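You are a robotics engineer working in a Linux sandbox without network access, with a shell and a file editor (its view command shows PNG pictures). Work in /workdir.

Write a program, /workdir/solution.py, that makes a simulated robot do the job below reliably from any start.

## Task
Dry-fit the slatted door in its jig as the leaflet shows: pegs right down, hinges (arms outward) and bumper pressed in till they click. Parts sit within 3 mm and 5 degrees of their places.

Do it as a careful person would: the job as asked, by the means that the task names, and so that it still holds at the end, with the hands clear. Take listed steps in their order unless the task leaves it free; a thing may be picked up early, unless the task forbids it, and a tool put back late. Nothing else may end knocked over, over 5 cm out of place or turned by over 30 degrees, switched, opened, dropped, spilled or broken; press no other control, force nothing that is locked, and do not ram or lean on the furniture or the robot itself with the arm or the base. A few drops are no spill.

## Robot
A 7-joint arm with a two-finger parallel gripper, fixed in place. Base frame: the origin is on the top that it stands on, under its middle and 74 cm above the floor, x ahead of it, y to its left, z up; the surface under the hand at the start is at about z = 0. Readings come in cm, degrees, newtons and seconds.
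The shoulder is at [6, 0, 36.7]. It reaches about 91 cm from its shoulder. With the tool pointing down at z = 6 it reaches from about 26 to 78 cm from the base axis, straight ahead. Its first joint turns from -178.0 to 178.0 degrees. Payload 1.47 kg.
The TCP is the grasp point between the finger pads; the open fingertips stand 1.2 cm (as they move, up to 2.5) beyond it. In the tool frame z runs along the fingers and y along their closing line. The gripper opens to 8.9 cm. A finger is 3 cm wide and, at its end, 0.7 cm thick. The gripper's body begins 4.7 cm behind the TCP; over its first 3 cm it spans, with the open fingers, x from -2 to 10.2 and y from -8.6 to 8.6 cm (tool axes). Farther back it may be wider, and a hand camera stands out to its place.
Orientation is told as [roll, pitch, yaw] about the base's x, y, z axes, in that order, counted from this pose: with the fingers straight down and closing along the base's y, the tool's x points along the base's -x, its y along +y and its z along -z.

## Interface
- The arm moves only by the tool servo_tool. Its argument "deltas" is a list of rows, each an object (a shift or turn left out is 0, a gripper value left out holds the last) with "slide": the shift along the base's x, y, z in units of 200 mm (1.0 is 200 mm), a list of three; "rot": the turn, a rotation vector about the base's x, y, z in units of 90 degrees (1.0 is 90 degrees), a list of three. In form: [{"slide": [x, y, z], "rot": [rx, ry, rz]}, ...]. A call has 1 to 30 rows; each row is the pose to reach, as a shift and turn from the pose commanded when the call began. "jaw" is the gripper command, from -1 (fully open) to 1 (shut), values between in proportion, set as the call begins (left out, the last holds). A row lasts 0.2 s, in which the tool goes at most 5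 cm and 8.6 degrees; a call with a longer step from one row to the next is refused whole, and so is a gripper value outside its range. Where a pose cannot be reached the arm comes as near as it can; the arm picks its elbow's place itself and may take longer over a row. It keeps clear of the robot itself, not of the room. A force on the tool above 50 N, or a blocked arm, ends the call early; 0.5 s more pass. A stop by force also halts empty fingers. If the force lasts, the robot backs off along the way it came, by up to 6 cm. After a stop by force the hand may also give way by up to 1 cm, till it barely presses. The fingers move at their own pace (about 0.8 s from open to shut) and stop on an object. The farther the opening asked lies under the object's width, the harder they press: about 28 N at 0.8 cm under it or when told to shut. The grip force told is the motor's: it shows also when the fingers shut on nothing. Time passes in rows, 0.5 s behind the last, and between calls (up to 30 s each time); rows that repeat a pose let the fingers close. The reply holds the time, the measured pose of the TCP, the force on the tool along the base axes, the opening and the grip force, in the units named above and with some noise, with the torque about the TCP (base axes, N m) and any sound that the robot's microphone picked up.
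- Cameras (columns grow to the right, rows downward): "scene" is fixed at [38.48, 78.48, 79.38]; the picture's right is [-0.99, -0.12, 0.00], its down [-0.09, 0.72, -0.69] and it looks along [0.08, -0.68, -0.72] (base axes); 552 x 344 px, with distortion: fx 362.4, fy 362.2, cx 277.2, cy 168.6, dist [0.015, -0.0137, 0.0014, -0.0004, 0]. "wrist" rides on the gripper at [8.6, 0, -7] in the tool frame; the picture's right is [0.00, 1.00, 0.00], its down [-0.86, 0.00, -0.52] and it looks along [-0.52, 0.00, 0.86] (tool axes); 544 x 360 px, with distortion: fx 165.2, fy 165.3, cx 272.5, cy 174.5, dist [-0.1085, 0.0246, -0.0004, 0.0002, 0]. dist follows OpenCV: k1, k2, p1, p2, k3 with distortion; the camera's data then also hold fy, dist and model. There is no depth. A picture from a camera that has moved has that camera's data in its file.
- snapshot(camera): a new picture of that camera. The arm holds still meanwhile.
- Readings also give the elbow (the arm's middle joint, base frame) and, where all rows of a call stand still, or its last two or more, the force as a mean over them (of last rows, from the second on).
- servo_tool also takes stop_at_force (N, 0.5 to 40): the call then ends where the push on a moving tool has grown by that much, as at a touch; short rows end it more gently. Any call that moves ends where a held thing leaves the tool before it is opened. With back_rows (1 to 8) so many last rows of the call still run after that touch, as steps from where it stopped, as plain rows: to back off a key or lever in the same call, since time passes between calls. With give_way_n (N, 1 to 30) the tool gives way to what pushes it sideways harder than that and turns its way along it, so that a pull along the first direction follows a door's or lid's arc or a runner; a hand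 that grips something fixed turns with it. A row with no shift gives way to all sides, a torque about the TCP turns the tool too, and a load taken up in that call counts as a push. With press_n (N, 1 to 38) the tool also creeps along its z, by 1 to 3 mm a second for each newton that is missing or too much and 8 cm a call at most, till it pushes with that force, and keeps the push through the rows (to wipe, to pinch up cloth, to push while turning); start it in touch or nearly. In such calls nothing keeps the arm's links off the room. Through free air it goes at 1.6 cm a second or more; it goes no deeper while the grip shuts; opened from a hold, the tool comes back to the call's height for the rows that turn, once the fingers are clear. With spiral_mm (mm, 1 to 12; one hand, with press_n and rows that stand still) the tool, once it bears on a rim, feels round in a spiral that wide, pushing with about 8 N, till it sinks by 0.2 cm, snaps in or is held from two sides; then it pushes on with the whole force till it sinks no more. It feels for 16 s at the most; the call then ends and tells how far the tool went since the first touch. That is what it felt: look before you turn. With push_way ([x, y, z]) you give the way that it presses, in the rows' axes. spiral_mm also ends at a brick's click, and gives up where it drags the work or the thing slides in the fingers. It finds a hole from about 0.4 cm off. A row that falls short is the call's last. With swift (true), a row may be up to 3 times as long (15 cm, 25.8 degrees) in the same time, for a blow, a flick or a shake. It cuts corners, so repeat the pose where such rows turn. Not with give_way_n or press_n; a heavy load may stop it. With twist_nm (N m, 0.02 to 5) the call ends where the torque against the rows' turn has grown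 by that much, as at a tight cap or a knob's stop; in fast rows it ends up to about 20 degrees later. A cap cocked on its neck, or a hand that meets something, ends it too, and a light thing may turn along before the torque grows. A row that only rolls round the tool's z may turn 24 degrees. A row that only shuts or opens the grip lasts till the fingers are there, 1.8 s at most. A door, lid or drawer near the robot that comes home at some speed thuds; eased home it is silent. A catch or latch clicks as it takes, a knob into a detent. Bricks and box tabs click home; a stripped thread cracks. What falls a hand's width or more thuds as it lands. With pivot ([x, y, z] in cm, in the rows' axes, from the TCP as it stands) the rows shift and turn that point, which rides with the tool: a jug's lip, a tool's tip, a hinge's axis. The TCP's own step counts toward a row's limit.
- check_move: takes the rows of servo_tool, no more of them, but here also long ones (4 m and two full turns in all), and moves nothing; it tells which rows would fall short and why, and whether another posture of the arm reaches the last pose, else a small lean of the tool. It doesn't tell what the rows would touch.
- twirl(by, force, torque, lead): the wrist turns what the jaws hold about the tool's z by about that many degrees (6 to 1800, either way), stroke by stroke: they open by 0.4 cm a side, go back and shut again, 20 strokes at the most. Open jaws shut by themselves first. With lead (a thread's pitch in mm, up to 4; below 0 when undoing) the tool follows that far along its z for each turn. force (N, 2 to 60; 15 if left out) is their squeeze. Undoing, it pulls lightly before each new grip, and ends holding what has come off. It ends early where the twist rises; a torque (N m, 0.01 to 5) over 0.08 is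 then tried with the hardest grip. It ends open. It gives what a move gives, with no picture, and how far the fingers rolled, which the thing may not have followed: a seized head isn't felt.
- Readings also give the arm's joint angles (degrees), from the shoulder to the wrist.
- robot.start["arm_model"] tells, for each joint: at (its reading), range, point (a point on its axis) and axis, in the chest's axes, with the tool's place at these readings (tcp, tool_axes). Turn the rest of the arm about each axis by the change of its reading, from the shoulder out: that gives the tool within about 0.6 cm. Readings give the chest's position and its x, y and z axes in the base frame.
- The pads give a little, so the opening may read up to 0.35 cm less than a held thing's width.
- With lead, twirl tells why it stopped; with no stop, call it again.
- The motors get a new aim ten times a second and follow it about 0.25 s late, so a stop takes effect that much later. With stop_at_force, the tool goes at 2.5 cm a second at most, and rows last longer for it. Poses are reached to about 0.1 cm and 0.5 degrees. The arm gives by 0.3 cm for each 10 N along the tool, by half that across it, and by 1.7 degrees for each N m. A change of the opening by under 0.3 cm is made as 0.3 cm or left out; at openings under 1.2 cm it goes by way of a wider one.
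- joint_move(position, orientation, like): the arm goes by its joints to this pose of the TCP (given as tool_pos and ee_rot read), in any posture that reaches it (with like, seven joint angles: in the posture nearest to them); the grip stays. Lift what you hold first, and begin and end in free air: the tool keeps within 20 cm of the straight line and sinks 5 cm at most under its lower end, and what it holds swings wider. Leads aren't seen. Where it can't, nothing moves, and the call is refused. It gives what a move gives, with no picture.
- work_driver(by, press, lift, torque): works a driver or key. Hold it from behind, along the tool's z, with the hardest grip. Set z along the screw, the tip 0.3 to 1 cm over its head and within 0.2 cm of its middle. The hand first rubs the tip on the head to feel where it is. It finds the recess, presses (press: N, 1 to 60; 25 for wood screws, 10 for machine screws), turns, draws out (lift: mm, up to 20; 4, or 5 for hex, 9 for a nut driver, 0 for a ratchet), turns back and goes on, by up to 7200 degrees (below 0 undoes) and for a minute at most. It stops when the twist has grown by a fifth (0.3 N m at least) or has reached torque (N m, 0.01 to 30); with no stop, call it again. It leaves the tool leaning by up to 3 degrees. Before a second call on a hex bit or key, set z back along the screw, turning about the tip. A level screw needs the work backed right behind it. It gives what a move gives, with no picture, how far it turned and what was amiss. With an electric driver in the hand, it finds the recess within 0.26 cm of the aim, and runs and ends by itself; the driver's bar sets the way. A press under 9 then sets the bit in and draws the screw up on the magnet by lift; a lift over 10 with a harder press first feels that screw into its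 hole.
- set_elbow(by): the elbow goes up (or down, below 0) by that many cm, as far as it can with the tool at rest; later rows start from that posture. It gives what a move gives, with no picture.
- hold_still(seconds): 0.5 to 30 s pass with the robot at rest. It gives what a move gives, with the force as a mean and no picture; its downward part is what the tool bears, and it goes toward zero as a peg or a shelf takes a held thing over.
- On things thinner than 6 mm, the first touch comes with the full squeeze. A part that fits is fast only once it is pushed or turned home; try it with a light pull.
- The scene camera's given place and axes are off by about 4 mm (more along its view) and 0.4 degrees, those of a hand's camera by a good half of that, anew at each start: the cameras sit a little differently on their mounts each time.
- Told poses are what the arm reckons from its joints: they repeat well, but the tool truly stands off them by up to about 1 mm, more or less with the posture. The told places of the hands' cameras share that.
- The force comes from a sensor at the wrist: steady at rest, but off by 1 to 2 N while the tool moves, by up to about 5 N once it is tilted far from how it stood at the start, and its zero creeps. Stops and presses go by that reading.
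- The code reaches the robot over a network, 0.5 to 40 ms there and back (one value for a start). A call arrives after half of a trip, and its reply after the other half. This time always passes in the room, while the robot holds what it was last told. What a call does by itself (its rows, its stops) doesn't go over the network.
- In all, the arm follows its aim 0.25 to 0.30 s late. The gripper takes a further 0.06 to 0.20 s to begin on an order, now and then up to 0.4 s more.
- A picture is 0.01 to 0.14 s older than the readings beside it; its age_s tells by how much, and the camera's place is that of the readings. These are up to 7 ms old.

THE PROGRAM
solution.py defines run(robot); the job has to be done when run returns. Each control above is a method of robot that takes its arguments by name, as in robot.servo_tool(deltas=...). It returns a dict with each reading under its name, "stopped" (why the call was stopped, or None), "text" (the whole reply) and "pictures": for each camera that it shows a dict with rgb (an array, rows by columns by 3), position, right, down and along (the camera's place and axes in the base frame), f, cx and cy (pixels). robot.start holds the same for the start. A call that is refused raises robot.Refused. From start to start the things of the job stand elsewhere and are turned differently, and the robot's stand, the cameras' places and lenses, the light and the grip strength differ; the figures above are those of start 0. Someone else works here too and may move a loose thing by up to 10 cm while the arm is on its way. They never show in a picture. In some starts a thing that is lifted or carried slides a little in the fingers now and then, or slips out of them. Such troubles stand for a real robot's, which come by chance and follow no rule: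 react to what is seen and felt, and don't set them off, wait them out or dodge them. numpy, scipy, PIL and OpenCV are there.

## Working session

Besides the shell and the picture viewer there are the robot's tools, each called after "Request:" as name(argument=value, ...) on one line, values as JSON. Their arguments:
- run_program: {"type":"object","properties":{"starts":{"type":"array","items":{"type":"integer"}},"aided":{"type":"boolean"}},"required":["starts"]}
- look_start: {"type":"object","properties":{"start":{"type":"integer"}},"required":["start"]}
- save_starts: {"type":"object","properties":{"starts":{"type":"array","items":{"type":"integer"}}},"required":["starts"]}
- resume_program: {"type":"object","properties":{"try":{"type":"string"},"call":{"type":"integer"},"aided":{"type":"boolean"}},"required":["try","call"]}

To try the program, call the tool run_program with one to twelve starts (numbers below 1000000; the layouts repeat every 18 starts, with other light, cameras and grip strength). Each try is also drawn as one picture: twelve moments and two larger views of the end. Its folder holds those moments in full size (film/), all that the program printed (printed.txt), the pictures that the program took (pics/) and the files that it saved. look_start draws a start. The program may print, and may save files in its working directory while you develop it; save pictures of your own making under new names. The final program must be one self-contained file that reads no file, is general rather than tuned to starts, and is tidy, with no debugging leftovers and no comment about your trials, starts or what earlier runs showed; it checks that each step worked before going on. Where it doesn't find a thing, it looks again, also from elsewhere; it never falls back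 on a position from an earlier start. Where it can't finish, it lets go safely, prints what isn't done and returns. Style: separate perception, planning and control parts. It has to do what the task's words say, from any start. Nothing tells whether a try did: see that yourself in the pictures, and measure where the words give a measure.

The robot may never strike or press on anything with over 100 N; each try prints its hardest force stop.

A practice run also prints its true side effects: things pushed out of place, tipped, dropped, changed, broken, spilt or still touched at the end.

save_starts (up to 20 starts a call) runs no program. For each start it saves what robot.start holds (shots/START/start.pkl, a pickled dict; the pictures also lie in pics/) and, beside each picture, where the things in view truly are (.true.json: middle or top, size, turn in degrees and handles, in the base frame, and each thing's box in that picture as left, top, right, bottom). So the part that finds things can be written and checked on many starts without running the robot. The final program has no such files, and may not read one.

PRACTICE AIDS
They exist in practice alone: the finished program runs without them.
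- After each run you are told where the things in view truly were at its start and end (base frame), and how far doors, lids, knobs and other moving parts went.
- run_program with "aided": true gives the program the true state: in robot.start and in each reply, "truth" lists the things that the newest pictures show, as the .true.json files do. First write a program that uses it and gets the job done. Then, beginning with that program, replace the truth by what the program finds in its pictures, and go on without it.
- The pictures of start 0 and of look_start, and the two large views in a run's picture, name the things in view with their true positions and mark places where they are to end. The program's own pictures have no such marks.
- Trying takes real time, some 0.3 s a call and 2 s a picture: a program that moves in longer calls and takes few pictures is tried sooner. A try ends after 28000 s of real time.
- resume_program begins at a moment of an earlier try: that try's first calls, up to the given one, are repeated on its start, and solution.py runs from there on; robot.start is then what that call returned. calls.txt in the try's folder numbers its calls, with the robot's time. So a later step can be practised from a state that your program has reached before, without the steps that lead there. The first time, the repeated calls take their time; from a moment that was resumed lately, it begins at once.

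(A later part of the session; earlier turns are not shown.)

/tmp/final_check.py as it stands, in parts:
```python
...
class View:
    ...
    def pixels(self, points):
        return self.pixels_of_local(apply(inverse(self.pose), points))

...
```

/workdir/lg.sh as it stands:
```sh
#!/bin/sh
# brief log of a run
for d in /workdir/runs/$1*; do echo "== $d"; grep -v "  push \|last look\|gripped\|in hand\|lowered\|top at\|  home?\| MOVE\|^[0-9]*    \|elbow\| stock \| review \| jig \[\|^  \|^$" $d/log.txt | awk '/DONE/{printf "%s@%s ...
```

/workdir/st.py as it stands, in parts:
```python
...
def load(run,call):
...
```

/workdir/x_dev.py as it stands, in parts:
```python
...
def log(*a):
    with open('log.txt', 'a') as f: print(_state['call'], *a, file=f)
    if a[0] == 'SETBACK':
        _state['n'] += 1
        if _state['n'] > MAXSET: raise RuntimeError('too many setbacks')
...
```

```bash
cd /workdir && for s in 146 147 153 156 160; do ./lg.sh 038_start$s 30 | sed 's/insp //g' | cut -c1-240; done
```

```text
== /workdir/runs/038_start146
3 jig in scene [51.98 11.97 -0.00 | -0.0 -0.0 134.3] 0.73 0.90
13 jig seen [52.43 11.60 0.06 | 0.6 0.4 135.3] 0.74 0.91
13 jig seen [52.08 11.48 0.20 | -0.2 -0.7 135.0] 0.71 0.92
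13 jig seen [51.89 11.06 0.14 | 0.2 -0.4 134.8] 0.67 0.93
0@61 1@79 (sp -0.15) 2@98 
113 dragged [70.26 -17.63 5.87 | 179.9 -32.4 -15.3] [85.57 -21.68 5.74 | -179.7 -32.4 -15.5] [ 2.  -2.   5.2] 
[121 rail 0.83(-33.6,7.1,2.1 T0)] 3@139 4@165 5@188 (sp 1.63) 
206   slid? 0.18 0.64 [-0.17 0.01 0.02 | -0.0 -6.1 0.0]
(sp 0.48) 6@222 7@257 
267   slid? 0.47 0.55 [0.61 0.00 0.37 | 0.0 -6.0 -0.0]
8@274 9@291 10@309 11@327 12@345 13@377 [406 hinge 0.57(17.8,-19.0,1.8 T81)] 
406 TURN hinge 3.20 [16.02 -17.48 3.62 | 159.0 14.3 117.9] [-24.22 -0.79 6.76 | 179.8 -65.1 -104.8]
416 no swing [ -13.99521731   28.34739295    0.          113.62939697  111.91069732   42.75059354 -140.9126123
417 no swing [ -13.99532684   28.34770287    0.          113.62875182  111.91000623   42.75073702 -140.9120141
420 travel trouble False stopped in row 3: the arm was blocked (forearm on something outside); the commanded p
[443 hinge 0.64(-24.6,-2.2,4.2 T1)] 14@475 [503 bumper 0.12(21.7,-16.0,1.1 T173)] [512 bumper 0.16(12.5,-14.7,2.5 T87)] [522 bumper 0.15(13.0,-8.7,3.1 T41)] [531 bumper 0.55(39.3,-21.4,0.8 T79)] 
531 TURN bumper 3.94 [39.27 -21.43 2.99 | -180.0 -0.1 -109.5] [37.01 1.78 4.09 | 179.9 -0.0 -87.5]
[557 bumper 0.53(37.1,2.1,1.9 T99)] 
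557 TURN bumper 3.14 [39.29 2.21 3.86 | -179.9 -64.0 -176.9] [35.67 3.12 4.29 | -179.9 25.9 135.0]
[587 bumper 1.09(37.1,1.8,2.1 T1)] 15@611 
621 door 1.84 1.97 1.71 2.07 1.63 1.72 0.38 2.36 1.04 1.21 1.08 1.04 1.32 1.48 1.51 2.98
627 doubt 6 0.3692462928772357

== /workdir/runs/038_start147
3 jig in scene [48.86 14.72 -0.00 | -0.0 0.0 134.8] 0.75 0.85
13 jig seen [48.83 14.28 0.31 | -0.0 -0.2 135.9] 0.44 0.85
13 jig seen [49.18 14.76 0.42 | -0.1 -0.4 134.2] 0.47 0.91
13 jig seen [48.52 14.83 0.30 | -0.6 -0.1 134.7] 0.54 0.87
0@62 1@80 2@97 
110 TURN rail 2.59 [-48.52 4.24 3.59 | -164.6 -50.2 -119.3] [-36.18 -1.32 4.59 | 179.9 -54.9 -106.6]
116 SETBACK the rail is not as it was seen
[125 rail 0.82(-48.1,4.3,1.7 T14)] 
130 dragged [68.30 -13.54 5.80 | 180.0 -15.7 -18.6] [79.41 -24.78 5.34 | 180.0 -15.1 -18.6] [ 2.  -1.3  4.9] N
[138 rail 0.81(-34.9,4.7,2.0 T1)] 3@155 4@181 (sp 1.43) 
199   slid? 0.38 0.71 [0.17 -0.00 0.35 | 0.0 -6.1 -0.0]
(sp 0.58) 
209 SETBACK the peg is not as it was seen
[220 peg 0.46(9.5,12.5,4.3 T90)] 
229 TURN peg 5.37 [9.47 10.91 6.95 | 180.0 30.0 -89.9] [-24.80 1.63 4.51 | 179.9 -59.9 -105.0]
[261 peg 0.65(-25.4,-0.9,2.8 T0)] 5@284 6@310 7@336 8@354 9@371 10@389 (sp 0.00) 11@408 12@437 13@468 [498 hinge 0.43(19.4,-18.6,2.0 T103)] 
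498 TURN hinge 4.05 [19.52 -19.90 3.74 | 178.3 -2.0 -86.7] [36.15 6.00 5.01 | -147.5 -24.8 -162.2]
507 no swing [  78.71491135  -14.06402655    0.          158.30637686  -77.89906586   29.93793917 -193.0339193
507 no swing None None
[529 hinge 0.55(36.9,4.2,2.8 T88)] 
529 TURN hinge 2.18 [33.55 2.72 4.34 | 179.7 -43.3 24.5] [37.40 6.71 7.84 | -179.9 44.9 75.0]
[561 hinge 0.58(37.0,5.4,4.1 T1)] 14@595 15@622 
632 door 1.74 1.93 1.63 2.05 2.21 1.57 1.54 1.96 1.76 1.73 1.62 1.50 1.25 1.45 1.48 3.29

== /workdir/runs/038_start153
3 jig in scene [55.32 6.81 0.00 | 0.0 -0.0 135.5] 0.72 0.75
13 jig seen [55.81 7.77 -0.17 | -0.1 -0.3 134.5] 0.69 0.82
13 jig seen [55.89 7.71 -0.26 | -0.3 -0.2 134.7] 0.64 0.88
13 jig seen [56.05 7.76 -0.17 | 0.2 -0.5 134.8] 0.69 0.84
54 SETBACK the hinge stile slipped out
[64 hinge stile 0.77(-28.0,-0.7,2.1] 0@81 
85 SETBACK the bumper stile is not as it was seen
[92 bumper stile 0.76(-26.3,0.6,2.1] 
100 SETBACK the bumper stile slipped out
[110 bumper stile 0.76(-26.3,0.7,2.1] 1@128 2@146 
151 dragged [66.96 -23.39 5.83 | 180.0 -25.6 -19.9] [82.19 -27.49 5.83 | -179.9 -24.9 -20.0] [2.6 0.1 5.5] Non
[159 rail 0.83(-29.6,9.3,2.1 T0)] 
169   slid? 0.35 0.70 [-0.00 0.05 0.44 | 0.0 0.8 0.1]
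(sp 0.00) 3@177 4@211 (sp -0.11) 5@235 6@273 (sp 1.11) 
290   slid? 0.51 0.51 [-0.83 0.00 0.04 | -0.0 11.9 0.0]
(sp 0.86) 7@307 8@334 9@351 (sp -0.00) 10@369 (sp -0.10) 11@397 
416 SETBACK the slat slipped out
[426 slat 0.66(27.4,7.3,1.6 T9)] (sp -0.06) 12@444 [463 hinge 0.54(33.4,-17.8,1.5 T87)] 
463 TURN hinge 2.64 [36.59 -18.19 3.45 | 179.5 -32.3 173.0] [35.76 6.68 7.41 | -179.9 54.9 135.1]
[494 hinge 0.59(36.8,5.5,4.2 T1)] 13@525 [555 hinge 0.52(20.4,-17.7,2.0 T78)] 
555 TURN hinge 2.53 [17.27 -17.14 4.10 | -152.6 -29.1 -28.8] [27.45 9.92 7.67 | -179.9 45.1 45.1]
[589 hinge 0.52(26.7,9.3,4.3 T1)] 14@626 15@652 
662 door 1.73 1.78 1.57 2.06 1.60 1.33 1.10 2.12 1.79 1.62 1.56 1.01 1.29 1.32 1.36 3.39

== /workdir/runs/038_start156
3 jig in scene [34.88 -28.95 -0.00 | -0.0 -0.0 90.3] 0.61 0.87
13 jig seen [35.11 -28.66 0.01 | -0.2 -0.0 90.0] 0.68 0.80
13 jig seen [35.24 -29.05 -0.02 | -0.2 -0.2 90.1] 0.69 0.84
13 jig seen [34.79 -29.42 0.03 | 0.6 -0.2 90.2] 0.73 0.85
(sp 0.08) 0@68 (sp -0.12) 1@95 2@124 
129 dragged [23.79 -58.85 5.76 | 179.9 -15.6 -73.7] [27.88 -74.10 5.75 | 179.9 -14.9 -73.3] [ 0.2 -2.7  5.1] N
[137 rail 0.82(-29.9,5.9,1.9 T1)] 3@155 4@180 (sp -0.32) 5@204 (sp 1.66) 
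234   slid? 0.56 0.61 [-0.42 0.00 0.34 | 0.0 0.1 -0.0]
(sp -0.12) 6@249 7@283 8@306 (sp -0.03) 9@326 10@354 11@378 12@402 13@432 [461 hinge 0.46(20.3,-17.2,2.0 T78)] 
461 TURN hinge 2.30 [16.51 -17.44 3.73 | -141.0 -34.2 -37.0] [23.80 5.78 8.23 | 179.9 34.9 0.7]
[494 hinge 0.58(23.1,5.8,4.2 T0)] 14@524 15@550 
560 door 1.63 1.88 1.84 2.06 1.71 1.45 1.21 2.11 1.55 1.05 1.02 1.44 1.37 1.43 1.37 3.11

== /workdir/runs/038_start160
3 jig in scene [44.51 -18.58 -0.00 | -0.0 -0.0 90.4] 0.70 0.87
13 jig seen [45.11 -18.79 -0.09 | -0.1 -0.0 90.0] 0.71 0.82
13 jig seen [45.13 -19.14 -0.18 | -0.4 -0.4 90.1] 0.66 0.86
13 jig seen [44.93 -19.29 -0.05 | 0.1 -0.4 89.9] 0.69 0.78
53 SETBACK the hinge stile slipped out
[63 hinge stile 0.75(-28.5,1.0,2.1] 0@80 
88 SETBACK the bumper stile slipped out
[98 bumper stile 0.74(-20.4,0.9,2.0] (sp -0.07) 1@116 (sp 0.42) 
142   slid? 0.86 0.86 [-0.12 0.00 -0.08 | 0.0 2.8 -0.1]
(sp -0.13) 2@151 
166 dragged [42.10 -49.77 5.75 | 179.9 -15.5 -58.6] [46.18 -64.97 5.73 | 179.9 -15.0 -58.4] [ 0.6 -2.6  5.8] N
[174 rail 0.85(-31.6,-1.1,2.0 T0)] (sp -0.09) 3@192 (sp -0.09) 4@226 5@259 6@287 7@312 (sp 0.03) 8@330 9@360 10@378 11@396 12@414 [449 hinge 0.52(32.8,-17.6,2.0 T78)] 
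449 TURN hinge 3.04 [36.22 -17.33 4.43 | -166.7 32.3 15.3] [35.58 6.21 8.00 | -180.0 -45.0 -30.0]
460 no swing [-10.17515808   5.01440304   0.         159.62020414 -86.22496891 -41.79207728  21.97001094] None
461 no swing [  19.68915184  -19.00967798    0.          163.86315324   94.20751391   27.28344967 -125.6846563
462 no swing [-22.85843985   3.96207843   0.         113.46533063  -0.00048871  62.58159188   0.01618097] None
465   slid? 0.00 0.62 [-0.05 -0.01 0.33 | -0.0 0.3 -0.0]
[483 hinge 0.56(36.4,5.8,4.2 T1)] (sp 0.40) 13@516 [556 hinge 0.23(51.6,-23.8,1.3 T89)] [565 hinge 0.25(58.7,13.0,2.3 T119)] [576 hinge 0.50(15.9,-10.0,2.4 T96)] 
576 TURN hinge 4.00 [16.22 -7.87 5.52 | -173.5 -12.6 -26.4] [29.19 6.89 5.40 | 167.4 -17.6 -73.5]
[607 hinge 0.52(26.6,4.5,2.7 T88)] 
607 TURN hinge 2.43 [23.64 3.82 4.40 | 179.7 -33.2 13.8] [27.30 6.78 7.30 | -180.0 55.0 60.0]
611 travel trouble True None [  -3.   48.  -21.  111. -128.  -59.   14.] [ -11.   21.    0.  138.   45.   45. 
[644 hinge 0.61(26.5,5.5,4.2 T0)] 
655   slid? 0.34 0.56 [-0.23 0.00 0.36 | -0.0 6.0 0.0]
(sp 0.43) 14@681 
691 TURN bumper 4.58 [37.10 -20.08 2.98 | 180.0 0.0 -125.2] [-25.21 -0.76 4.16 | 180.0 0.0 -138.0]
[718 bumper 0.53(-25.2,-0.7,2.0 T76)] 
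718 TURN bumper 3.18 [-26.63 0.84 3.83 | -180.0 -64.0 -47.6] [-24.28 0.84 4.29 | -180.0 26.0 60.0]
730 no swing [-48.51066536  16.38012566   0.         124.18139542  29.0887207   16.62743853 135.20036458] None
731 no swing [-48.49497977  16.37549566   0.         124.18481711  29.12168278  16.61514204 135.17767674] None
```

```bash
cd /workdir && awk '$1>=190 && $1<=240' runs/038_start157/log.txt | cut -c1-220; echo; awk '$1>=194 && $1<=232' runs/038_start157/trace.txt | cut -c1-330; ls runs/038_start157 | grep jpg | sed -n 15,45p
```

```text
190     push [ 0.01 -0.03 -0.01] [-0.3  0.3  3.8] [0.03, 0.0, 0.0] []
191     push [0.05 0.04 0.  ] [-0.9 -0.2 10.5] [0.02, 0.0, 0.01] []
193 DONE 5 peg 334.9
193 MOVE peg 1.19 [27.98 -4.49 5.85 | 180.0 0.0 180.0]
197 last look peg 0.48 moved 0.11 0.0
200 gripped 0.95 of 0.94 [-0.05  0.06  0.24] off 0.03 0.30
205 in hand 0.19 [-0.02 0.00 -0.01 | -0.0 -0.0 0.0] drift 0.06 0.04 jig 0.68
207   lowered True [-0.02 0.06 1.82 | -0.0 -0.2 0.2] [-0.7 -0.2  1.4] [-0.02, -0.02, 0.01]
208   spiral 1.53 [-1.    0.77  7.9 ] None
211   slid? 0.25 0.36 [-0.60 0.00 0.36 | -0.0 6.0 0.0]
211 in hand 0.36 [-0.60 0.00 0.36 | -0.0 6.0 0.0] drift 0.06 0.04 jig 0.66
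213   lowered True [0.12 0.03 1.24 | -0.2 0.1 0.1] [-0.8 -0.1  1.7] [-0.03, -0.03, 0.0]
214   spiral 1.11 [-1.3   0.04  8.09] None
217   slid? 0.12 0.40 [-0.39 0.00 0.00 | -0.0 -0.0 0.0]
217 in hand 0.40 [-0.39 0.00 0.00 | -0.0 -0.0 0.0] drift 0.08 0.05 jig 0.66
219   lowered True [0.16 0.09 1.11 | -0.1 0.1 -0.1] [-0.5  0.2  1. ] [-0.01, -0.06, 0.0]
220   spiral 1.01 [-1.14  0.03  8.03] None
226   top at -0.51 False
227 SETBACK the peg is not as it was seen
238 inspect peg 0.23(-11.7,-13.0,3.3 T72) 0.16(-9.6,-13.8,3.8 T0) 0.13(-9.6,-13.8,3.5 T22)
238 inspect peg 0.16(-9.6,-13.8,3.8 T0) 0.10(-7.5,-9.6,3.8 T85) 0.08(-11.1,-7.9,4.3 T2)

194 22 {} [44.62 53.97 10.87 | 180.0 0.0 -90.2] [44.67, 53.94, 10.89] [-0.2  0.   0. ] 0.0 [ 79.5  62.  -40.7  71.   40.8  61.3 125. ] ['stops so far: 1, the hardest at 50 N']
195 1 {'jaw': 0.15955056179775284} [44.62 53.97 10.87 | 180.0 0.0 -90.2] [44.64, 53.94, 10.86] [-0.16 -0.07  0.16] 3.67 [ 79.6  62.1 -40.6  71.   40.9  61.3 125. ] ['stops so far: 1, the hardest at 50 N']
198 1 {'jaw': 0.49662921348314604} [44.62 53.97 10.87 | 180.0 0.0 -90.2] [44.64, 53.94, 10.87] [-0.15 -0.1   0.17] 2.21 [ 79.6  62.  -40.6  71.   40.9  61.3 125. ] ['stops so far: 1, the hardest at 50 N']
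199 17 {'stop_at_force': 7} [44.54 54.10 5.87 | 180.0 0.0 -90.2] [44.56, 54.08, 5.87] [0.  0.  0.1] 2.21 [ 78.8  67.7 -39.4  69.2  43.8  57.9 124.3] ['stops so far: 1, the hardest at 50 N']
200 1 {'jaw': 1.0} [44.54 54.10 5.87 | 180.0 0.0 -90.2] [44.56, 54.08, 5.88] [-0.05  0.06  0.24] 0.95 [ 78.8  67.6 -39.4  69.2  43.8  57.9 124.3] ['stops so far: 1, the hardest at 50 N']
201 5 {} [44.54 54.10 8.37 | 180.0 0.0 -90.2] [44.54, 54.11, 8.38] [0.  0.  0.1] 0.95 [ 79.3  65.  -40.3  70.   42.6  59.7 124.6] ['stops so far: 1, the hardest at 50 N']
202 30 {} [53.17 18.89 11.37 | 180.0 0.0 -90.2] [53.25, 18.89, 11.35] [-0.2  0.1  0.1] 0.95 [ 69.   40.4 -49.6 116.7  44.9  44.1  81.6] ['stops so far: 1, the hardest at 50 N']
203 3 {} [53.78 16.37 9.40 | 180.0 0.0 -90.2] [53.88, 16.37, 9.41] [-0.2  0.1  0.2] 0.95 [ 64.6  42.1 -47.1 117.   47.1  41.9  77.3] ['stops so far: 1, the hardest at 50 N']
206 1 {} [53.76 16.39 9.10 | 180.0 0.0 -90.2] [53.78, 16.35, 9.18] [-0.1  0.1  0.3] 0.95 [ 64.5  42.3 -46.8 117.2  47.3  41.6  77.1] ['stops so far: 1, the hardest at 50 N']
207 24 {'stop_at_force': 8} [53.76 16.39 6.24 | 180.0 0.0 -90.2] [53.82, 16.37, 8.56] [-0.7 -0.2  1.4] 0.95 [ 63.8  43.  -46.  116.8  47.9  41.1  76.8] ['stops so far: 1, the hardest at 50 N', "stopped in row 9: the force on the tool changed by as much as was asked; the commanded pose now lies on the row's line, as far along as 
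208 5 {'press_n': 10, 'push_way': [0, 0, -1], 'spiral_mm': 2.5} [53.76 16.39 8.56 | 180.0 0.0 -90.2] [53.78, 16.15, 8.27] [-1.    0.77  7.9 ] 0.92 [ 62.   41.8 -43.8 117.9  47.9  38.8  76.8] ['the tool went since the first touch: [-0.06, -0.21, -0.3]', 'stops so far: 1, the hardest at 50 N']
209 3 {} [53.78 16.15 9.44 | -179.3 0.6 -90.7] [53.42, 15.94, 8.97] [0.  0.3 0.1] 0.92 [ 63.   40.9 -45.1 118.3  45.9  40.1  77.7] ['stops so far: 1, the hardest at 50 N']
212 1 {} [53.77 15.74 8.68 | 180.0 6.1 -90.2] [53.79, 15.78, 8.73] [-0.3 -0.2  0.5] 0.92 [ 57.1  38.7 -40.9 118.9  51.8  39.3  70. ] ['stops so far: 1, the hardest at 50 N']
213 18 {'stop_at_force': 8} [53.77 15.74 6.53 | 180.0 6.1 -90.2] [53.79, 15.72, 8.28] [-0.8 -0.1  1.7] 0.92 [ 56.6  39.3 -40.3 118.8  52.3  38.9  69.7] ['stops so far: 1, the hardest at 50 N', "stopped in row 7: the force on the tool changed by as much as was asked; the commanded pose now lies on the row's line, as far along as 
214 5 {'press_n': 10, 'push_way': [0, 0, -1], 'spiral_mm': 4} [53.77 15.74 8.28 | 180.0 6.1 -90.2] [54.35, 15.15, 8.14] [-1.3   0.04  8.09] 0.92 [ 54.7  39.4 -39.2 118.1  51.6  38.4  69.1] ['the tool went since the first touch: [0.56, -0.59, -0.14]', 'stops so far: 1, the hardest at 50 N']
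215 4 {} [54.35 15.15 9.73 | -179.5 6.2 -89.9] [54.05, 15.22, 9.44] [-0.2  0.3  0. ] 0.92 [ 55.9  37.5 -40.7 118.9  49.5  39.7  70.6] ['stops so far: 1, the hardest at 50 N']
218 1 {} [53.77 15.37 9.15 | 180.0 6.1 -90.2] [53.77, 15.42, 9.1] [0.  0.2 0.2] 0.92 [ 56.2  37.6 -40.3 119.3  50.   39.1  70.9] ['stops so far: 1, the hardest at 50 N']
219 22 {'stop_at_force': 8} [53.77 15.37 6.52 | 180.0 6.1 -90.2] [53.86, 15.41, 8.14] [-0.5  0.2  1. ] 0.92 [ 55.1  38.9 -39.  118.8  51.2  38.3  70.1] ['stops so far: 1, the hardest at 50 N', "stopped in row 13: the force on the tool changed by as much as was asked; the commanded pose now lies on the row's line, as far along as
220 5 {'press_n': 10, 'push_way': [0, 0, -1], 'spiral_mm': 6} [53.77 15.37 8.14 | 180.0 6.1 -90.2] [54.73, 15.24, 8.03] [-1.14  0.03  8.03] 0.92 [ 52.6  39.4 -37.4 117.1  50.3  38.4  70. ] ['the tool went since the first touch: [0.88, -0.15, -0.09]', 'stops so far: 1, the hardest at 50 N']
221 1 {'jaw': 0.49662921348314604} [54.73 15.24 8.03 | -179.8 6.5 -90.0] [54.71, 15.21, 8.04] [-0.35  0.36  0.45] 2.21 [ 52.6  39.3 -37.4 117.2  50.2  38.4  70. ] ['stops so far: 1, the hardest at 50 N']
222 4 {} [54.72 15.01 10.02 | -179.8 6.5 -90.0] [54.63, 14.67, 9.63] [-0.3  0.3  0.3] 2.21 [ 53.6  37.2 -39.4 117.9  47.6  40.1  71.5] ['stops so far: 1, the hardest at 50 N']
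223 1 {} [54.64 14.35 12.61 | 179.8 6.1 -90.1] [54.64, 14.44, 12.66] [-0.3  0.1  0.3] 2.21 [ 55.8  33.1 -42.7 118.8  43.4  42.4  74.1] ['stops so far: 1, the hardest at 50 N']
224 1 {'jaw': 1.0} [54.64 14.35 12.61 | 179.8 6.1 -90.1] [54.68, 14.39, 12.65] [-0.25  0.23  0.17] 0.0 [ 55.7  33.2 -42.7 118.7  43.4  42.5  74.2] ['stops so far: 1, the hardest at 50 N']
225 2 {} [53.77 16.43 9.50 | 180.0 0.0 -90.1] [53.84, 16.44, 9.64] [-0.2  0.2  0.1] 0.0 [ 60.2  38.7 -42.  117.7  41.5  39.3  81. ] ['heard: thud', 'stops so far: 1, the hardest at 50 N']
226 14 {'stop_at_force': 4} [53.77 16.43 7.60 | 180.0 0.0 -90.1] [53.75, 16.48, 7.59] [-0.1  0.2  0.1] 0.0 [ 58.4  41.1 -39.5 117.2  43.7  37.3  79.6] ['stops so far: 1, the hardest at 50 N']
227 1 {} [53.77 16.43 10.60 | 180.0 0.0 -90.1] [53.79, 16.48, 10.49] [-0.1  0.2  0.2] 0.0 [ 60.7  37.5 -42.7 118.   40.1  40.   81.9] ['stops so far: 1, the hardest at 50 N']
228 1 {'jaw': -1.0} [53.77 16.43 10.60 | 180.0 0.0 -90.1] [53.8, 16.48, 10.49] [-0.15  0.17  0.21] 8.84 [ 60.7  37.5 -42.7 118.   40.1  39.9  81.9] ['stops so far: 1, the hardest at 50 N']
229 10 {} [53.80 23.04 9.80 | -180.0 0.0 -90.2] [53.77, 23.1, 9.7] [-0.3  0.3  0.4] 8.84 [ 64.5  41.8 -41.1 111.7  40.9  42.1  88.9] ['stops so far: 1, the hardest at 50 N']
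232 30 {} [57.74 22.56 10.80 | 180.0 0.0 69.6] [57.72, 22.6, 10.69] [-0.2  0.3  0.3] 8.84 [ 33.7  36.6 -11.  105.2  10.2  39.3 -52.8] ['stops so far: 1, the hardest at 50 N']
s0140_last.jpg
s0147_held.jpg
s0174_last.jpg
s0181_held.jpg
s0197_last.jpg
s0205_held.jpg
s0211_held.jpg
s0217_held.jpg
s0238_peg.jpg
s0265_peg.jpg
s0274_peg.jpg
s0292_peg.jpg
s0301_peg.jpg
s0327_last.jpg
s0335_held.jpg
s0377_peg.jpg
s0429_peg.jpg
s0491_peg.jpg
s0500_peg.jpg
s0509_peg.jpg
s0558_peg.jpg
s0568_peg.jpg
s0589_peg.jpg
s0656_peg.jpg
s0676_peg.jpg
s0686_peg.jpg
s0725_peg.jpg
s0734_peg.jpg
s0754_peg.jpg
s0764_peg.jpg
s0773_peg.jpg
```

```bash
cd /workdir && cat src/12_parts.py src/48_grasps.py src/45_room.py; grep -n "thud" runs/038_start157/trace.txt | cut -c1-300
```

```text
SLAT_ROWS = (-8.35, -4.175, 0.0, 4.175, 8.35)
BOARD_TOP = 1.2
HALF_TURN = turn(Z, 180)


def stile_shape(holes):
    """A stile with its notches toward +x and its laps open upward."""
    boxes = [(-2.5, 2.5, -16, 16, -0.9, -0.3), (-2.5, 1.5, -11.45, 11.45, -0.3, 0.9),
             (-2.5, 2.5, -16, -11.45, -0.3, 0), (-2.5, 2.5, 11.45, 16, -0.3, 0)]
    ends = np.r_[-11.45, np.add.outer(SLAT_ROWS, (-1.05, 1.05)).ravel(), 11.45]
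    boxes += [(1.5, 2.5, a, b, -0.3, 0.9) for a, b in ends.reshape(-1, 2)]
    bores = [(0, y, 0.51, -2, 0) for y in (-13.75, 13.75)] + [(*hole, -0.3, 0.9) for hole in holes]
    return Shape(boxes, bores=bores,
                 paint=[("oak", np.r_[patch(-2, 1, -5, 5, 0.9, 1.5), patch(-1.5, 1.5, -15, 15, 0.3, 3)])])


def jig_shape():
    boxes = [(-14, 14, -18, 18, 0, 2), (-6.92, 6.92, -11.42, 11.42, 2, 2.58)]
    for x, y in itertools.product((-1, 1), repeat=2):
        boxes += [(12.08 * x, 13.62 * x, 8.45 * y, 15 * y, 2, 2.62),
                  (4.45 * x, 11.5 * x, 16.08 * y, 17.58 * y, 2, 2.62)]
    fences = np.r_[patch(-12.85, -12.85, 9.5, 14, 2.6), patch(-10.5, -5.5, 16.8, 16.8, 2.6)]
    paint = [("red", fences), ("red", fences * (1, -1, 1)), ("grey", patch(-5, 5, -10, 10, 2.6, 4)),
             ("fibre", np.r_[patch(-9.5, -9.5, -14, 14, 2, 3), patch(9.5, 9.5, -14, 14, 2, 3)])]
    return Shape(boxes, paint=paint, step=0.4, floor=0.1)


JIG = jig_shape()
HINGE_STILE = stile_shape([(-0.7, y, 1.32) for y in (-7.8, 7.8)])
BUMPER_STILE = stile_shape([(-0.6, 0, 0.52)])
RAIL = Shape([(-12, 12, -2.25, 2.25, 0, 0.9), (-6.95, 6.95, -2.25, 2.25, -0.9, 0)],
             bores=[(x, 0, 0.51, -2, 0.9) for x in (-9.5, 9.5)],
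             paint=[("oak", patch(-11, 11, -1.4, 1.4, 0.9, 2))], twins=[HALF_TURN])
SLAT = Shape([(-7.95, 7.95, -1, 1, -0.58, 0.58)], paint=[("walnut", patch(-7.4, 7.4, -0.5, 0.5, 0.6))],
             twins=[HALF_TURN, turn(X, 180), turn(Y, 180)])
PEG = Shape(rounds=[(0, 0, 0.47, -1.8, 1.8)], paint=[("beech", np.outer(np.linspace(-0.3, 1.6, 6), Z))],
            twins=[turn(X, 180)], step=0.15)
HINGE = Shape([(0.48, 1.83, -2.28, 2.28, 0.02, 0.2), (-1.05, 0.18, -0.62, 0.62, 0.1, 5.03),
               (-1.42, -1.2, -1.54, 1.54, 2.78, 4.42)], [(0, 0, 1.2, -0.95, 0.12)],
              circles=[((1.13, y, 0.24), Z, 0.31) for y in (-1.73, 1.73)]
              + [((0.28, 0, z), X, 0.33) for z in (2.48, 4.26)],
              paint=[("steel", np.r_[patch(1.2, 1.2, -1.2, 1.2, 0.2, 0.6), [(-0.4, 0, z) for z in (1.5, 3, 4.5, 5)]])],
              step=0.15)
BUMPER = Shape(rounds=[(0, 0, 0.78, 0.02, 0.98), (0, 0, 0.44, -0.86, 0.02)],
               paint=[("black", np.concatenate([patch(-0.3, 0.3, -0.3, 0.3, z, 0.3) for z in (0.35, 0.7)]
                                               + [patch(-0.1, 0.1, -0.1, 0.1, z, 0.2) for z in (-0.65, -0.5, -0.35)]))],
               step=0.12)
SLAT_BOARD = Shape([(-13, 13, -16, 16, 0, 1.2), (-12, 4, -6, -3, 1.2, 2.5), (-11, 12, -14.5, -8.5, 1.2, 2.5)],
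                   bores=[(x, -4.5, 0.53, 1.2, 2.5) for x in (-10, -6, -2, 2)]
                   + [(x, -11.5, radius, 1.2, 2.5) for x, radius in ((-7.5, 1.35), (1.5, 1.35), (9, 0.55))],
                   paint=[("green", np.r_[patch(-12, 12, -7.2, -7.2, 1.2, 2), patch(6, 12, -6, -2, 1.2, 2)]),
                          ("fibre", np.r_[patch(-10, 11, -14, -9, 2.5, 3), patch(-11, 3, -5.5, -3.5, 2.5, 2)])],
                   step=0.4, floor=0.1)
FRAME_BOARD = Shape([(-14.5, 14.5, -17, 17, 0, 1.2)], paint=[("green", patch(-14, 14, -16.5, 16.5, 1.2, 1.5))],
                    twins=[HALF_TURN], step=0.4, floor=0.1)
ROBOT_STAND = Solid([(-16, 14, -13, 21.5, 6.5, 10)], [(6, 0, 6.5, 10, 44), (0, 0, 10, 0, 7), (-12, 16, 4, 10, 100)])


class Body:
    """A shape at a pose."""

    def __init__(self, shape, pose):
        self.shape, self.pose = shape, pose

    @property
    def place(self):
        return self.pose[:3, 3]

    def distance(self, points, within=3.0):
        """Each point's distance from the body; told only roughly where it is over within."""
        local = apply(inverse(self.pose), points)
        result = np.maximum(self.shape.low - local, local - self.shape.high).max(1)
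        near = result < within
        if near.any():
            result[near] = self.shape.distance(local[near])
        return result

    def hides(self, points, eye):
        back = inverse(self.pose)
        return self.shape.hides(apply(back, points), apply(back, eye))


def finger_reach(opening):
    """How far the fingertips stand beyond the TCP at this opening."""
    return float(np.interp(opening, (0, 1, 2, 3.5, 5, 6, 7, 8, 8.9),
                           (2.43, 2.49, 2.51, 2.46, 2.3, 2.12, 1.88, 1.56, 1.22)))


class Grasp:
    """A way to take a part: the tool comes to entry (in the part's frame) with that opening,
    and once it has shut to width the part stands at held (in the tool's frame)."""

    def __init__(self, entry, opening, held, width, cost):
        self.entry, self.opening, self.held, self.width, self.cost = entry, opening, held, width, cost

    def is_like(self, other):
        _, closing, way = (self.entry[:3, :3] * other.entry[:3, :3]).sum(0)
        return min(abs(closing), way) > 0.97 and gap(self.entry, other.entry)[0] < 1.5


def grasps_of(shape, closings, spots, pitches, depths, asides=(0,), rolls=(0,), spare=0.65):
    """Grasps whose fingertips go a depth past a spot, pitched about the closing line from the part's top
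    (from its -x side, if they close on its ends) and set aside along their width.
    With a roll the fingers come askew about the part's z axis and turn the part as they shut."""
    skin, grasps = shape.skin(0.7 * shape.step), []

    def between(tips, margin):
        local = apply(inverse(tips), skin)
        return local[(np.abs(local[:, 0]) < 1.5 + margin) & (local[:, 2] < margin)]

    def tool_at(tips, points, width):
        return tips @ shift(0, (points[:, 1].min() + points[:, 1].max()) / 2, -finger_reach(width))

    for closing, spot, pitch, depth, aside in itertools.product(closings, spots, pitches, depths, asides):
        way = apply(turn(closing, pitch), X if closing[2] else -Z)
        tips = frame(np.cross(closing, way), way, spot) @ shift(aside, 0, depth)
        sure, maybe = between(tips, -0.1), between(tips, 0.15)
        if len(sure) < 4 or np.ptp(maybe[:, 1]) - np.ptp(sure[:, 1]) > 0.1 or sure[:, 2].min() < -5:
            continue
        width = np.ptp(sure[:, 1])
        faces = [sure[np.abs(sure[:, 1] - side) < 0.05] for side in (sure[:, 1].min(), sure[:, 1].max())]
        bearing = min(np.ptp(face[:, ::2], axis=0).sum() for face in faces)
        cost = (2 / (0.2 + bearing) + 0.1 * np.linalg.norm((spot - shape.middle)[:2]) + 0.2 * abs(aside)
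                + 0.025 * min(abs(pitch), 30) + (spare < 0.4))
        for roll, flip in itertools.product(rolls, (np.eye(4), HALF_TURN)):
            askew = shift(*spot) @ turn(Z, roll) @ inverse(shift(*spot)) @ tips
            swept = between(askew, 0.15)
            grasps.append(Grasp(tool_at(askew, swept, width) @ flip, np.ptp(swept[:, 1]) + 2 * spare,
                                inverse(tool_at(tips, sure, width) @ flip), width, cost + 0.025 * abs(roll)))
    return grasps


def stile_grasps(shape):
    return grasps_of(shape, [X], [(0, y, 0.9) for y in either_way(0, 2.09, 4.18, 6.26)], either_way(0, 15), (0.95, 0.6))


def end_grasps(shape, places):
    """Slanting grasps toward a bar's ends, in which the pads' lower corners bite that far under its top."""
    spots = [(x, 0, shape.high[2]) for x in either_way(*places)]
    grasps = [grasp for pitch in np.radians((30, 45, 55)) for bite in (0.95, 0.7, 0.5)
              for grasp in grasps_of(shape, [Y], spots, either_way(np.degrees(pitch)),
                                     [(bite - 1.5 * np.sin(pitch)) / np.cos(pitch)], rolls=either_way(0, 15, 28, 33),
                                     spare=0.45)]
    return [grasp for grasp in grasps if grasp.opening < 7.4]


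BY_AN_END = {RAILS: end_grasps(RAIL, (3, 6, 8.5)), SLATS: end_grasps(SLAT, (1.5, 5))}
FROM_ABOVE = {
    HINGE_STILES: stile_grasps(HINGE_STILE),
    BUMPER_STILES: stile_grasps(BUMPER_STILE),
    RAILS: grasps_of(RAIL, [Y], [(x, 0, 0.9) for x in either_way(0, 2, 4)], either_way(0, 15), (0.95, 0.6)),
    SLATS: grasps_of(SLAT, [Y], [(x, 0, 0.58) for x in either_way(0, 2.5, 4.8)], either_way(0, 15), (0.85, 0.5),
                     spare=0.55),
    PEGS: grasps_of(PEG, [Y], [(0, 0, 1.8)], either_way(0, 10, 20), (1.4, 1.0)),
    HINGES: grasps_of(HINGE, [X, Y], [(-0.5, 0, 5.03)], either_way(0, 15, 25), (2.1,)),
    BUMPERS: (grasps_of(BUMPER, [Y], [(0, 0, 0.98)], either_way(0, 10), (0.72, 0.5))
              + grasps_of(BUMPER, [Y], [(0, 0, 0.98)], either_way(22), (0.6, 0.45), either_way(1))),
}
FROM_THE_SIDE = {
    PEGS: (grasps_of(PEG, [Y], [(0, 0, z) for z in (0, 0.8, 1.5)], either_way(30, 45, 60, 90),
                     (-0.9, -0.6, -0.3, 0, 0.25))
           + grasps_of(PEG, [Z], [(0, 0, 0)], [0], (0.25, 0), either_way(0, 1.0, 1.3))
           + grasps_of(PEG, [Y], [(0, 0, z) for z in either_way(0, 1.5)], [90], (0.25,), spare=0.25)),
    HINGES: (grasps_of(HINGE, [X, Y], [(-0.45, 0, 3.6)], either_way(35, 45, 55, 65, 75, 90, 105),
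                       (-0.75, -0.5, -0.25, 0.1, 0.5, 0.9), rolls=either_way(0, 12, 24), spare=0.5)
             + grasps_of(HINGE, [Z], [(0, 0, 0)], either_way(180, 168, 156, 144), (-0.45, -0.65), either_way(0, 0.8),
                         spare=0.5)),
    BUMPERS: (grasps_of(BUMPER, [Y], [(0, 0, 0.5)], either_way(26, 30), (0.18, 0.11, 0.04), either_way(0.8, 0.9))
              + grasps_of(BUMPER, [Y], [(0, 0, 0.5)], either_way(60, 75, 90, 105, 120, 135), (0.55, 0.35, 0.2),
                          either_way(0, 0.9, 1.4), spare=0.45)
              + grasps_of(BUMPER, [Y], [(0, 0, 0.5)], either_way(170, 180), (0.3, 0.05), either_way(0.9))
              + grasps_of(BUMPER, [Z], [(0, 0, 0)], [0], (0.55, 0.3), either_way(0, 0.6, 1.1))
              + grasps_of(BUMPER, [Y], [(0, 0, 0.5)], [90], (0.35,), either_way(0, 0.6, 1.3), spare=0.22)
              + grasps_of(BUMPER, [Z], [(0, 0, 0)], [0], (0.3, -0.2), either_way(0, 0.6, 1.3), spare=0.22)
              + grasps_of(BUMPER, [Z], [(0, 0, 0.5)], [0], (-0.35, -0.5))),
}


FULLY_OPEN = 8.9
WRIST_CAMERA = np.array([8.6, 0, -7])
HAND_BODY = np.concatenate([box_points((-2.2, 2.2, -6, 6, -8, -4.7), 1.5),
                            box_points((-3.9, 3.9, -6.4, 6.4, -16, -7.7), 2),
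                            box_points((6.8, 10.3, -1.8, 1.8, -10, -5), 1.2),
                            box_points((-6.8, -4, -2, 2, -15, -9.5), 2),
                            box_points((-4.6, 4.6, -4.6, 4.6, -30, -16), 3.1)])


@functools.lru_cache(maxsize=None)
def finger_points(opening):
    """Points on the fingers and their links, in the tool's frame."""
    tip, half = finger_reach(opening), opening / 2
    one = np.concatenate([box_points((-1.5, 1.5, half, half + 0.7, tip - 3.6, tip), 0.6),
                          box_points((-1.1, 1.1, half + 0.7, half + 1.2, tip - 3.6, tip - 0.72), 0.8),
                          box_points((-1.9, 1.9, half + 0.4, half + 2.0, tip - 5.8, tip - 3.9), 1.3),
                          box_points((-2, 2, half, 5.6 + 0.34 * opening, -7.7, min(-4.7, tip - 6)), 1.4)])
    return np.r_[one, one * (1, -1, 1)]


def hand_points(opening):
    return np.r_[HAND_BODY, finger_points(opening)]


138:225 2 {} [53.77 16.43 9.50 | 180.0 0.0 -90.1] [53.84, 16.44, 9.64] [-0.2  0.2  0.1] 0.0 [ 60.2  38.7 -42.  117.7  41.5  39.3  81. ] ['heard: thud', 'stops so far: 1, the hardest at 50 N']
```

```bash
cd /workdir && python3 - <<'E'
import cv2,numpy as np
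fs=['s0197_last','s0205_held','s0211_held','s0217_held','s0181_held']
ims=[cv2.resize(cv2.imread('runs/038_start157/%s.jpg'%f),None,fx=1.3,fy=1.3,interpolation=cv2.INTER_CUBIC) for f in fs]
cv2.imwrite('v/a.png',np.hstack(ims))
E
cat > t85.py <<'E'
from st import *
ims=[]
for c in (181,205,211,217):
    b,V,F=load('038_start157',c); v=V[0]
    p=v.pixels(F[0].middle) if c in (181,205) else p
    im=cv2.resize(cv2.getRectSubPix((255*(v.rgb/255.)**.8).astype(np.uint8),(70,70),tuple(p.round())),None,fx=7,fy=7,interpolation=cv2.INTER_CUBIC)
    ims.append(im[::-1,::-1,::-1])
cv2.imwrite('v/b.png',np.hstack(ims))
E
python3 t85.py; awk '$1>=140 && $1<=190' runs/038_start157/log.txt | cut -c1-160 | grep -v push
```

```text
140 last look peg 0.47 moved 0.06 0.0
143 gripped 0.95 of 0.94 [-0.52 -0.11 -0.05] off 0.06 0.23
147 in hand 0.22 [-0.00 -0.00 -0.00 | -0.0 -0.0 -0.0] drift 0.07 0.04 jig 0.69
149   lowered True [-0.03 -0.04 0.77 | -0.0 -0.2 -0.1] [-0.6 -0.2  0. ] [0.03, -0.08, 0.0]
150   spiral -0.28 [-1.33 -0.58  6.29] stopped in row 5: the force on the tool passed its
156   top at 0.08 True
160 DONE 4 peg 285.0
170 review [0.65] [0.01 -0.01 -0.00 | 0.0 0.0 0.2] 0.08
170 MOVE peg 1.19 [23.99 -4.54 5.86 | -180.0 0.0 -90.0]
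174 last look peg 0.56 moved 0.07 0.0
177 gripped 0.95 of 0.94 [-0.34 -0.19  0.34] off 0.05 0.25
181 in hand 0.25 [0.02 -0.00 0.01 | -0.0 -0.0 0.0] drift 0.03 0.01 jig 0.66
183   lowered True [-0.05 0.03 0.07 | 0.0 0.2 0.2] [-0.3 -0.2  0.7] [0.0, -0.04, 0.01]
189   top at 0.06 True
```

View /workdir/v/a.png

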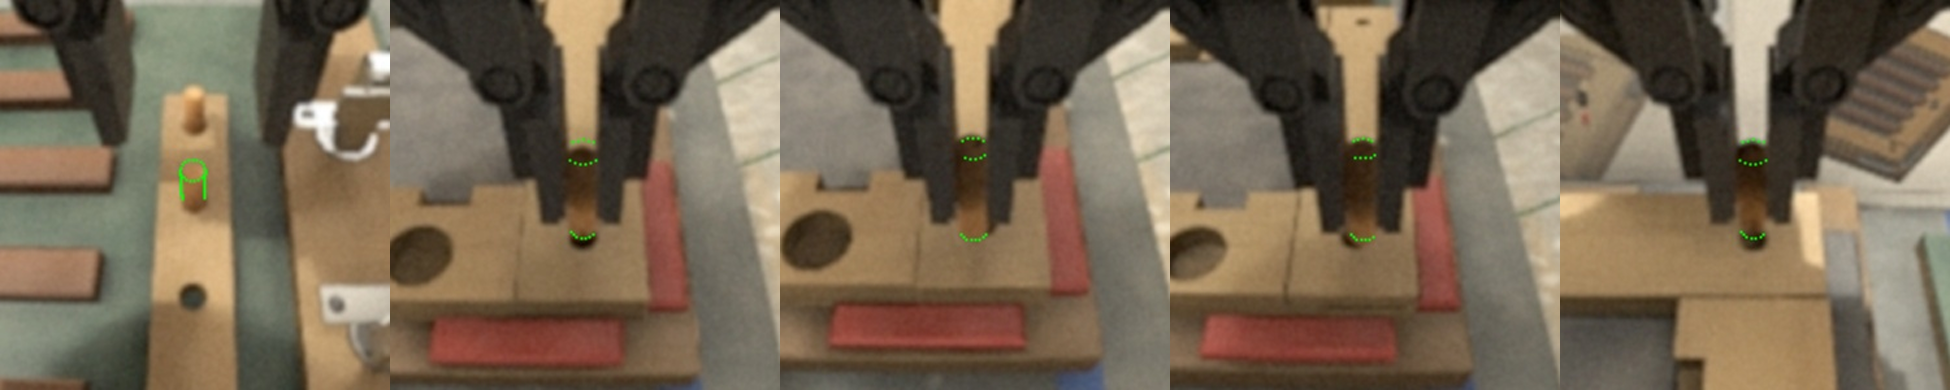

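View /workdir/v/b.png

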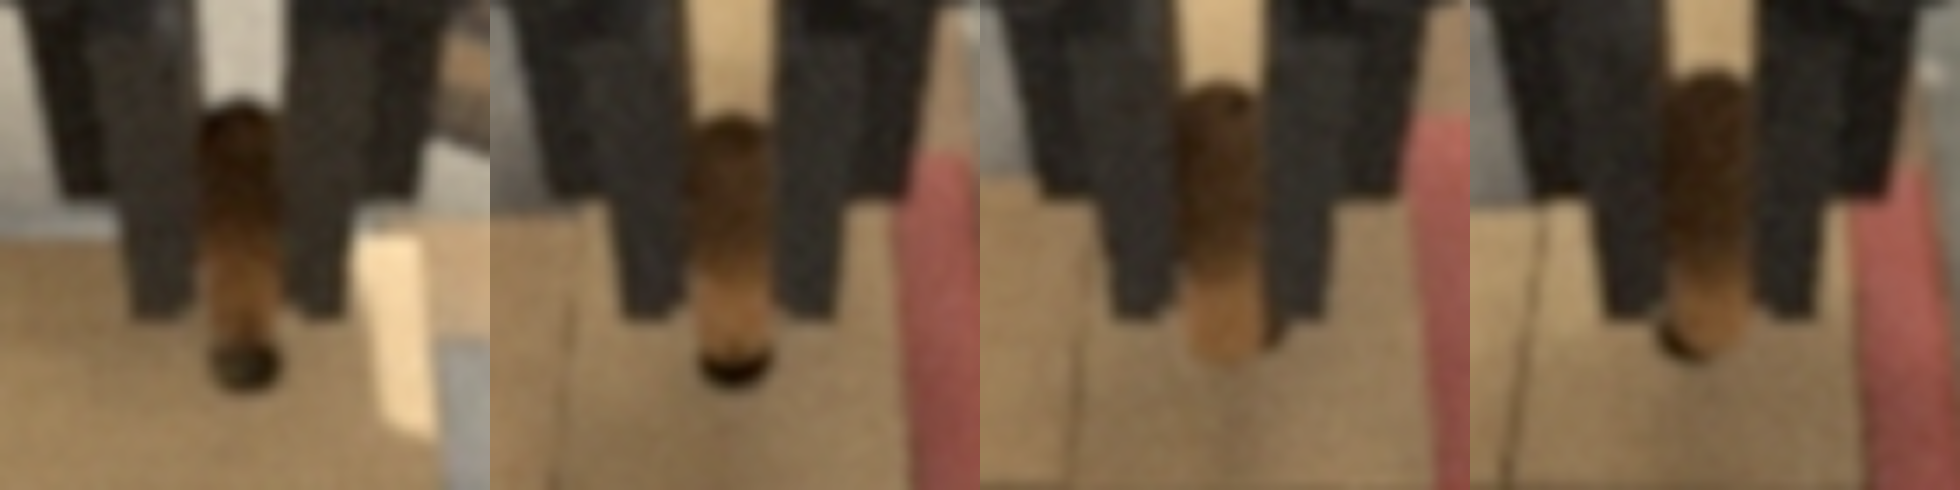

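```bash
cd /workdir && cat > t86.py <<'E'
import glob,re,collections
for d in sorted(glob.glob('runs/03[2-8]*')):
    L=open(d+'/log.txt').read().split('\n'); cur=None; out=[]
    for l in L:
        w=l.split()
        if len(w)<2: continue
        if w[1] in('MOVE','TURN'):
            if cur: out.append(cur)
            cur='' if w[1]=='MOVE' and w[2]=='peg' else None
            continue
        if cur is None: continue
        if w[1]=='in': cur+=' %s:h%s'%(w[0],w[3])
        elif w[1]=='lowered': cur+=' L'+w[5]
        elif w[1]=='spiral': cur+=' sp'+w[2]
        elif w[1]=='top': cur+=' top'+w[3]
        elif w[1]=='DONE': out.append(cur+' ok'+w[2]); cur=None
        elif w[1]=='SETBACK': out.append(cur+' FAIL '+' '.join(w[4:6])); cur=None
    print(d[5:],len(out),'|'.join(o if 'sp' in o or 'FAIL' in o else ' .' for o in out))
E
python3 t86.py | cut -c1-330
```

```text
032_start113 0 
032_start115 0 
032_start121 0 
033_start1003 0 
033_start1010 0 
033_start1012 0 
033_start1013 0 
033_start1021 0 
033_start1024 0 
033_start1030 0 
033_start113 0 
033_start115 0 
033_start121 0 
034_start1024 0 
034_start121 0 
035_start128 6  FAIL slipped out| FAIL slipped out| .| 269:h0.29 L1.87 sp-0.09 top0.08 ok5| .| 363:h0.29 L0.62 sp-0.11 top0.09 ok7
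035_start130 4  177:h0.51 L1.83 sp0.59 top0.04 ok4| .| .| 264:h0.45 L0.76 sp-0.04 top0.09 ok7
035_start131 4  .| .| 212:h0.22 L1.68 sp0.02 top0.07 ok6| .
035_start133 4  .| 152:h0.36 L1.80 sp1.49 158:h0.30 L1.49 sp-0.30 top0.04 ok5| .| .
035_start139 4  146:h0.35 L1.84 sp-0.02 top0.04 ok4| .| 207:h0.32 L1.87 sp1.56 214:h0.48 L1.41 sp-0.19 top0.09 ok6| 250:h0.26 L1.89 sp0.02 top0.11 ok7
035_start142 4  150:h0.53 L1.83 sp1.54 156:h0.44 L1.54 sp0.71 top-0.03 ok4| 192:h0.42 L1.83 sp-0.33 top0.04 ok5| .| .
036_start129 4  .| .| .| .
036_start135 4  .| 184:h0.42 L1.76 sp0.01 top-0.00 ok5| .| 245:h0.25 L1.78 sp-0.03 top-0.06 ok7
036_start136 4  .| 227:h0.27 L1.73 sp-0.25 top0.08 ok5| 263:h0.25 L1.82 sp1.59 269:h0.52 L1.61 sp0.35 top0.02 ok6| .
036_start138 4  .| .| 270:h0.24 L0.84 sp0.06 top0.16 ok6| .
036_start141 4  183:h0.23 L1.85 sp1.60 189:h0.46 L1.58 sp-0.12 top0.05 ok4| 224:h0.34 L1.87 sp1.43 230:h0.49 L0.79 sp-0.11 top0.07 ok5| .| .
036_start143 4  164:h0.34 L1.87 sp0.98 top0.04 ok4| .| .| .
037_start129 0 
038_start146 4  .| .| 200:h0.34 L1.82 sp1.63 206:h0.64 L1.60 sp0.48 top0.07 ok6| .
038_start147 5  .| 192:h0.20 L2.47 sp1.43 199:h0.71 L1.31 sp0.58 top-0.51 FAIL is not| .| .| .
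038_start153 4  .| 222:h0.28 L1.88 sp-0.11 top0.08 ok5| .| 284:h0.26 L1.85 sp1.11 290:h0.51 L1.74 sp0.86 top0.05 ok7
038_start156 4  .| 192:h0.37 L1.86 sp-0.32 top0.05 ok5| 228:h0.45 L1.94 sp1.66 234:h0.56 L1.64 sp-0.12 top0.16 ok6| .
038_start157 4  147:h0.22 L0.77 sp-0.28 top0.08 ok4| .| 205:h0.19 L1.82 sp1.53 211:h0.36 L1.24 sp1.11 217:h0.40 L1.11 sp1.01 top-0.51 FAIL is not| .
038_start160 4  213:h0.19 L1.85 sp-0.09 top0.06 ok4| .| .| .
```

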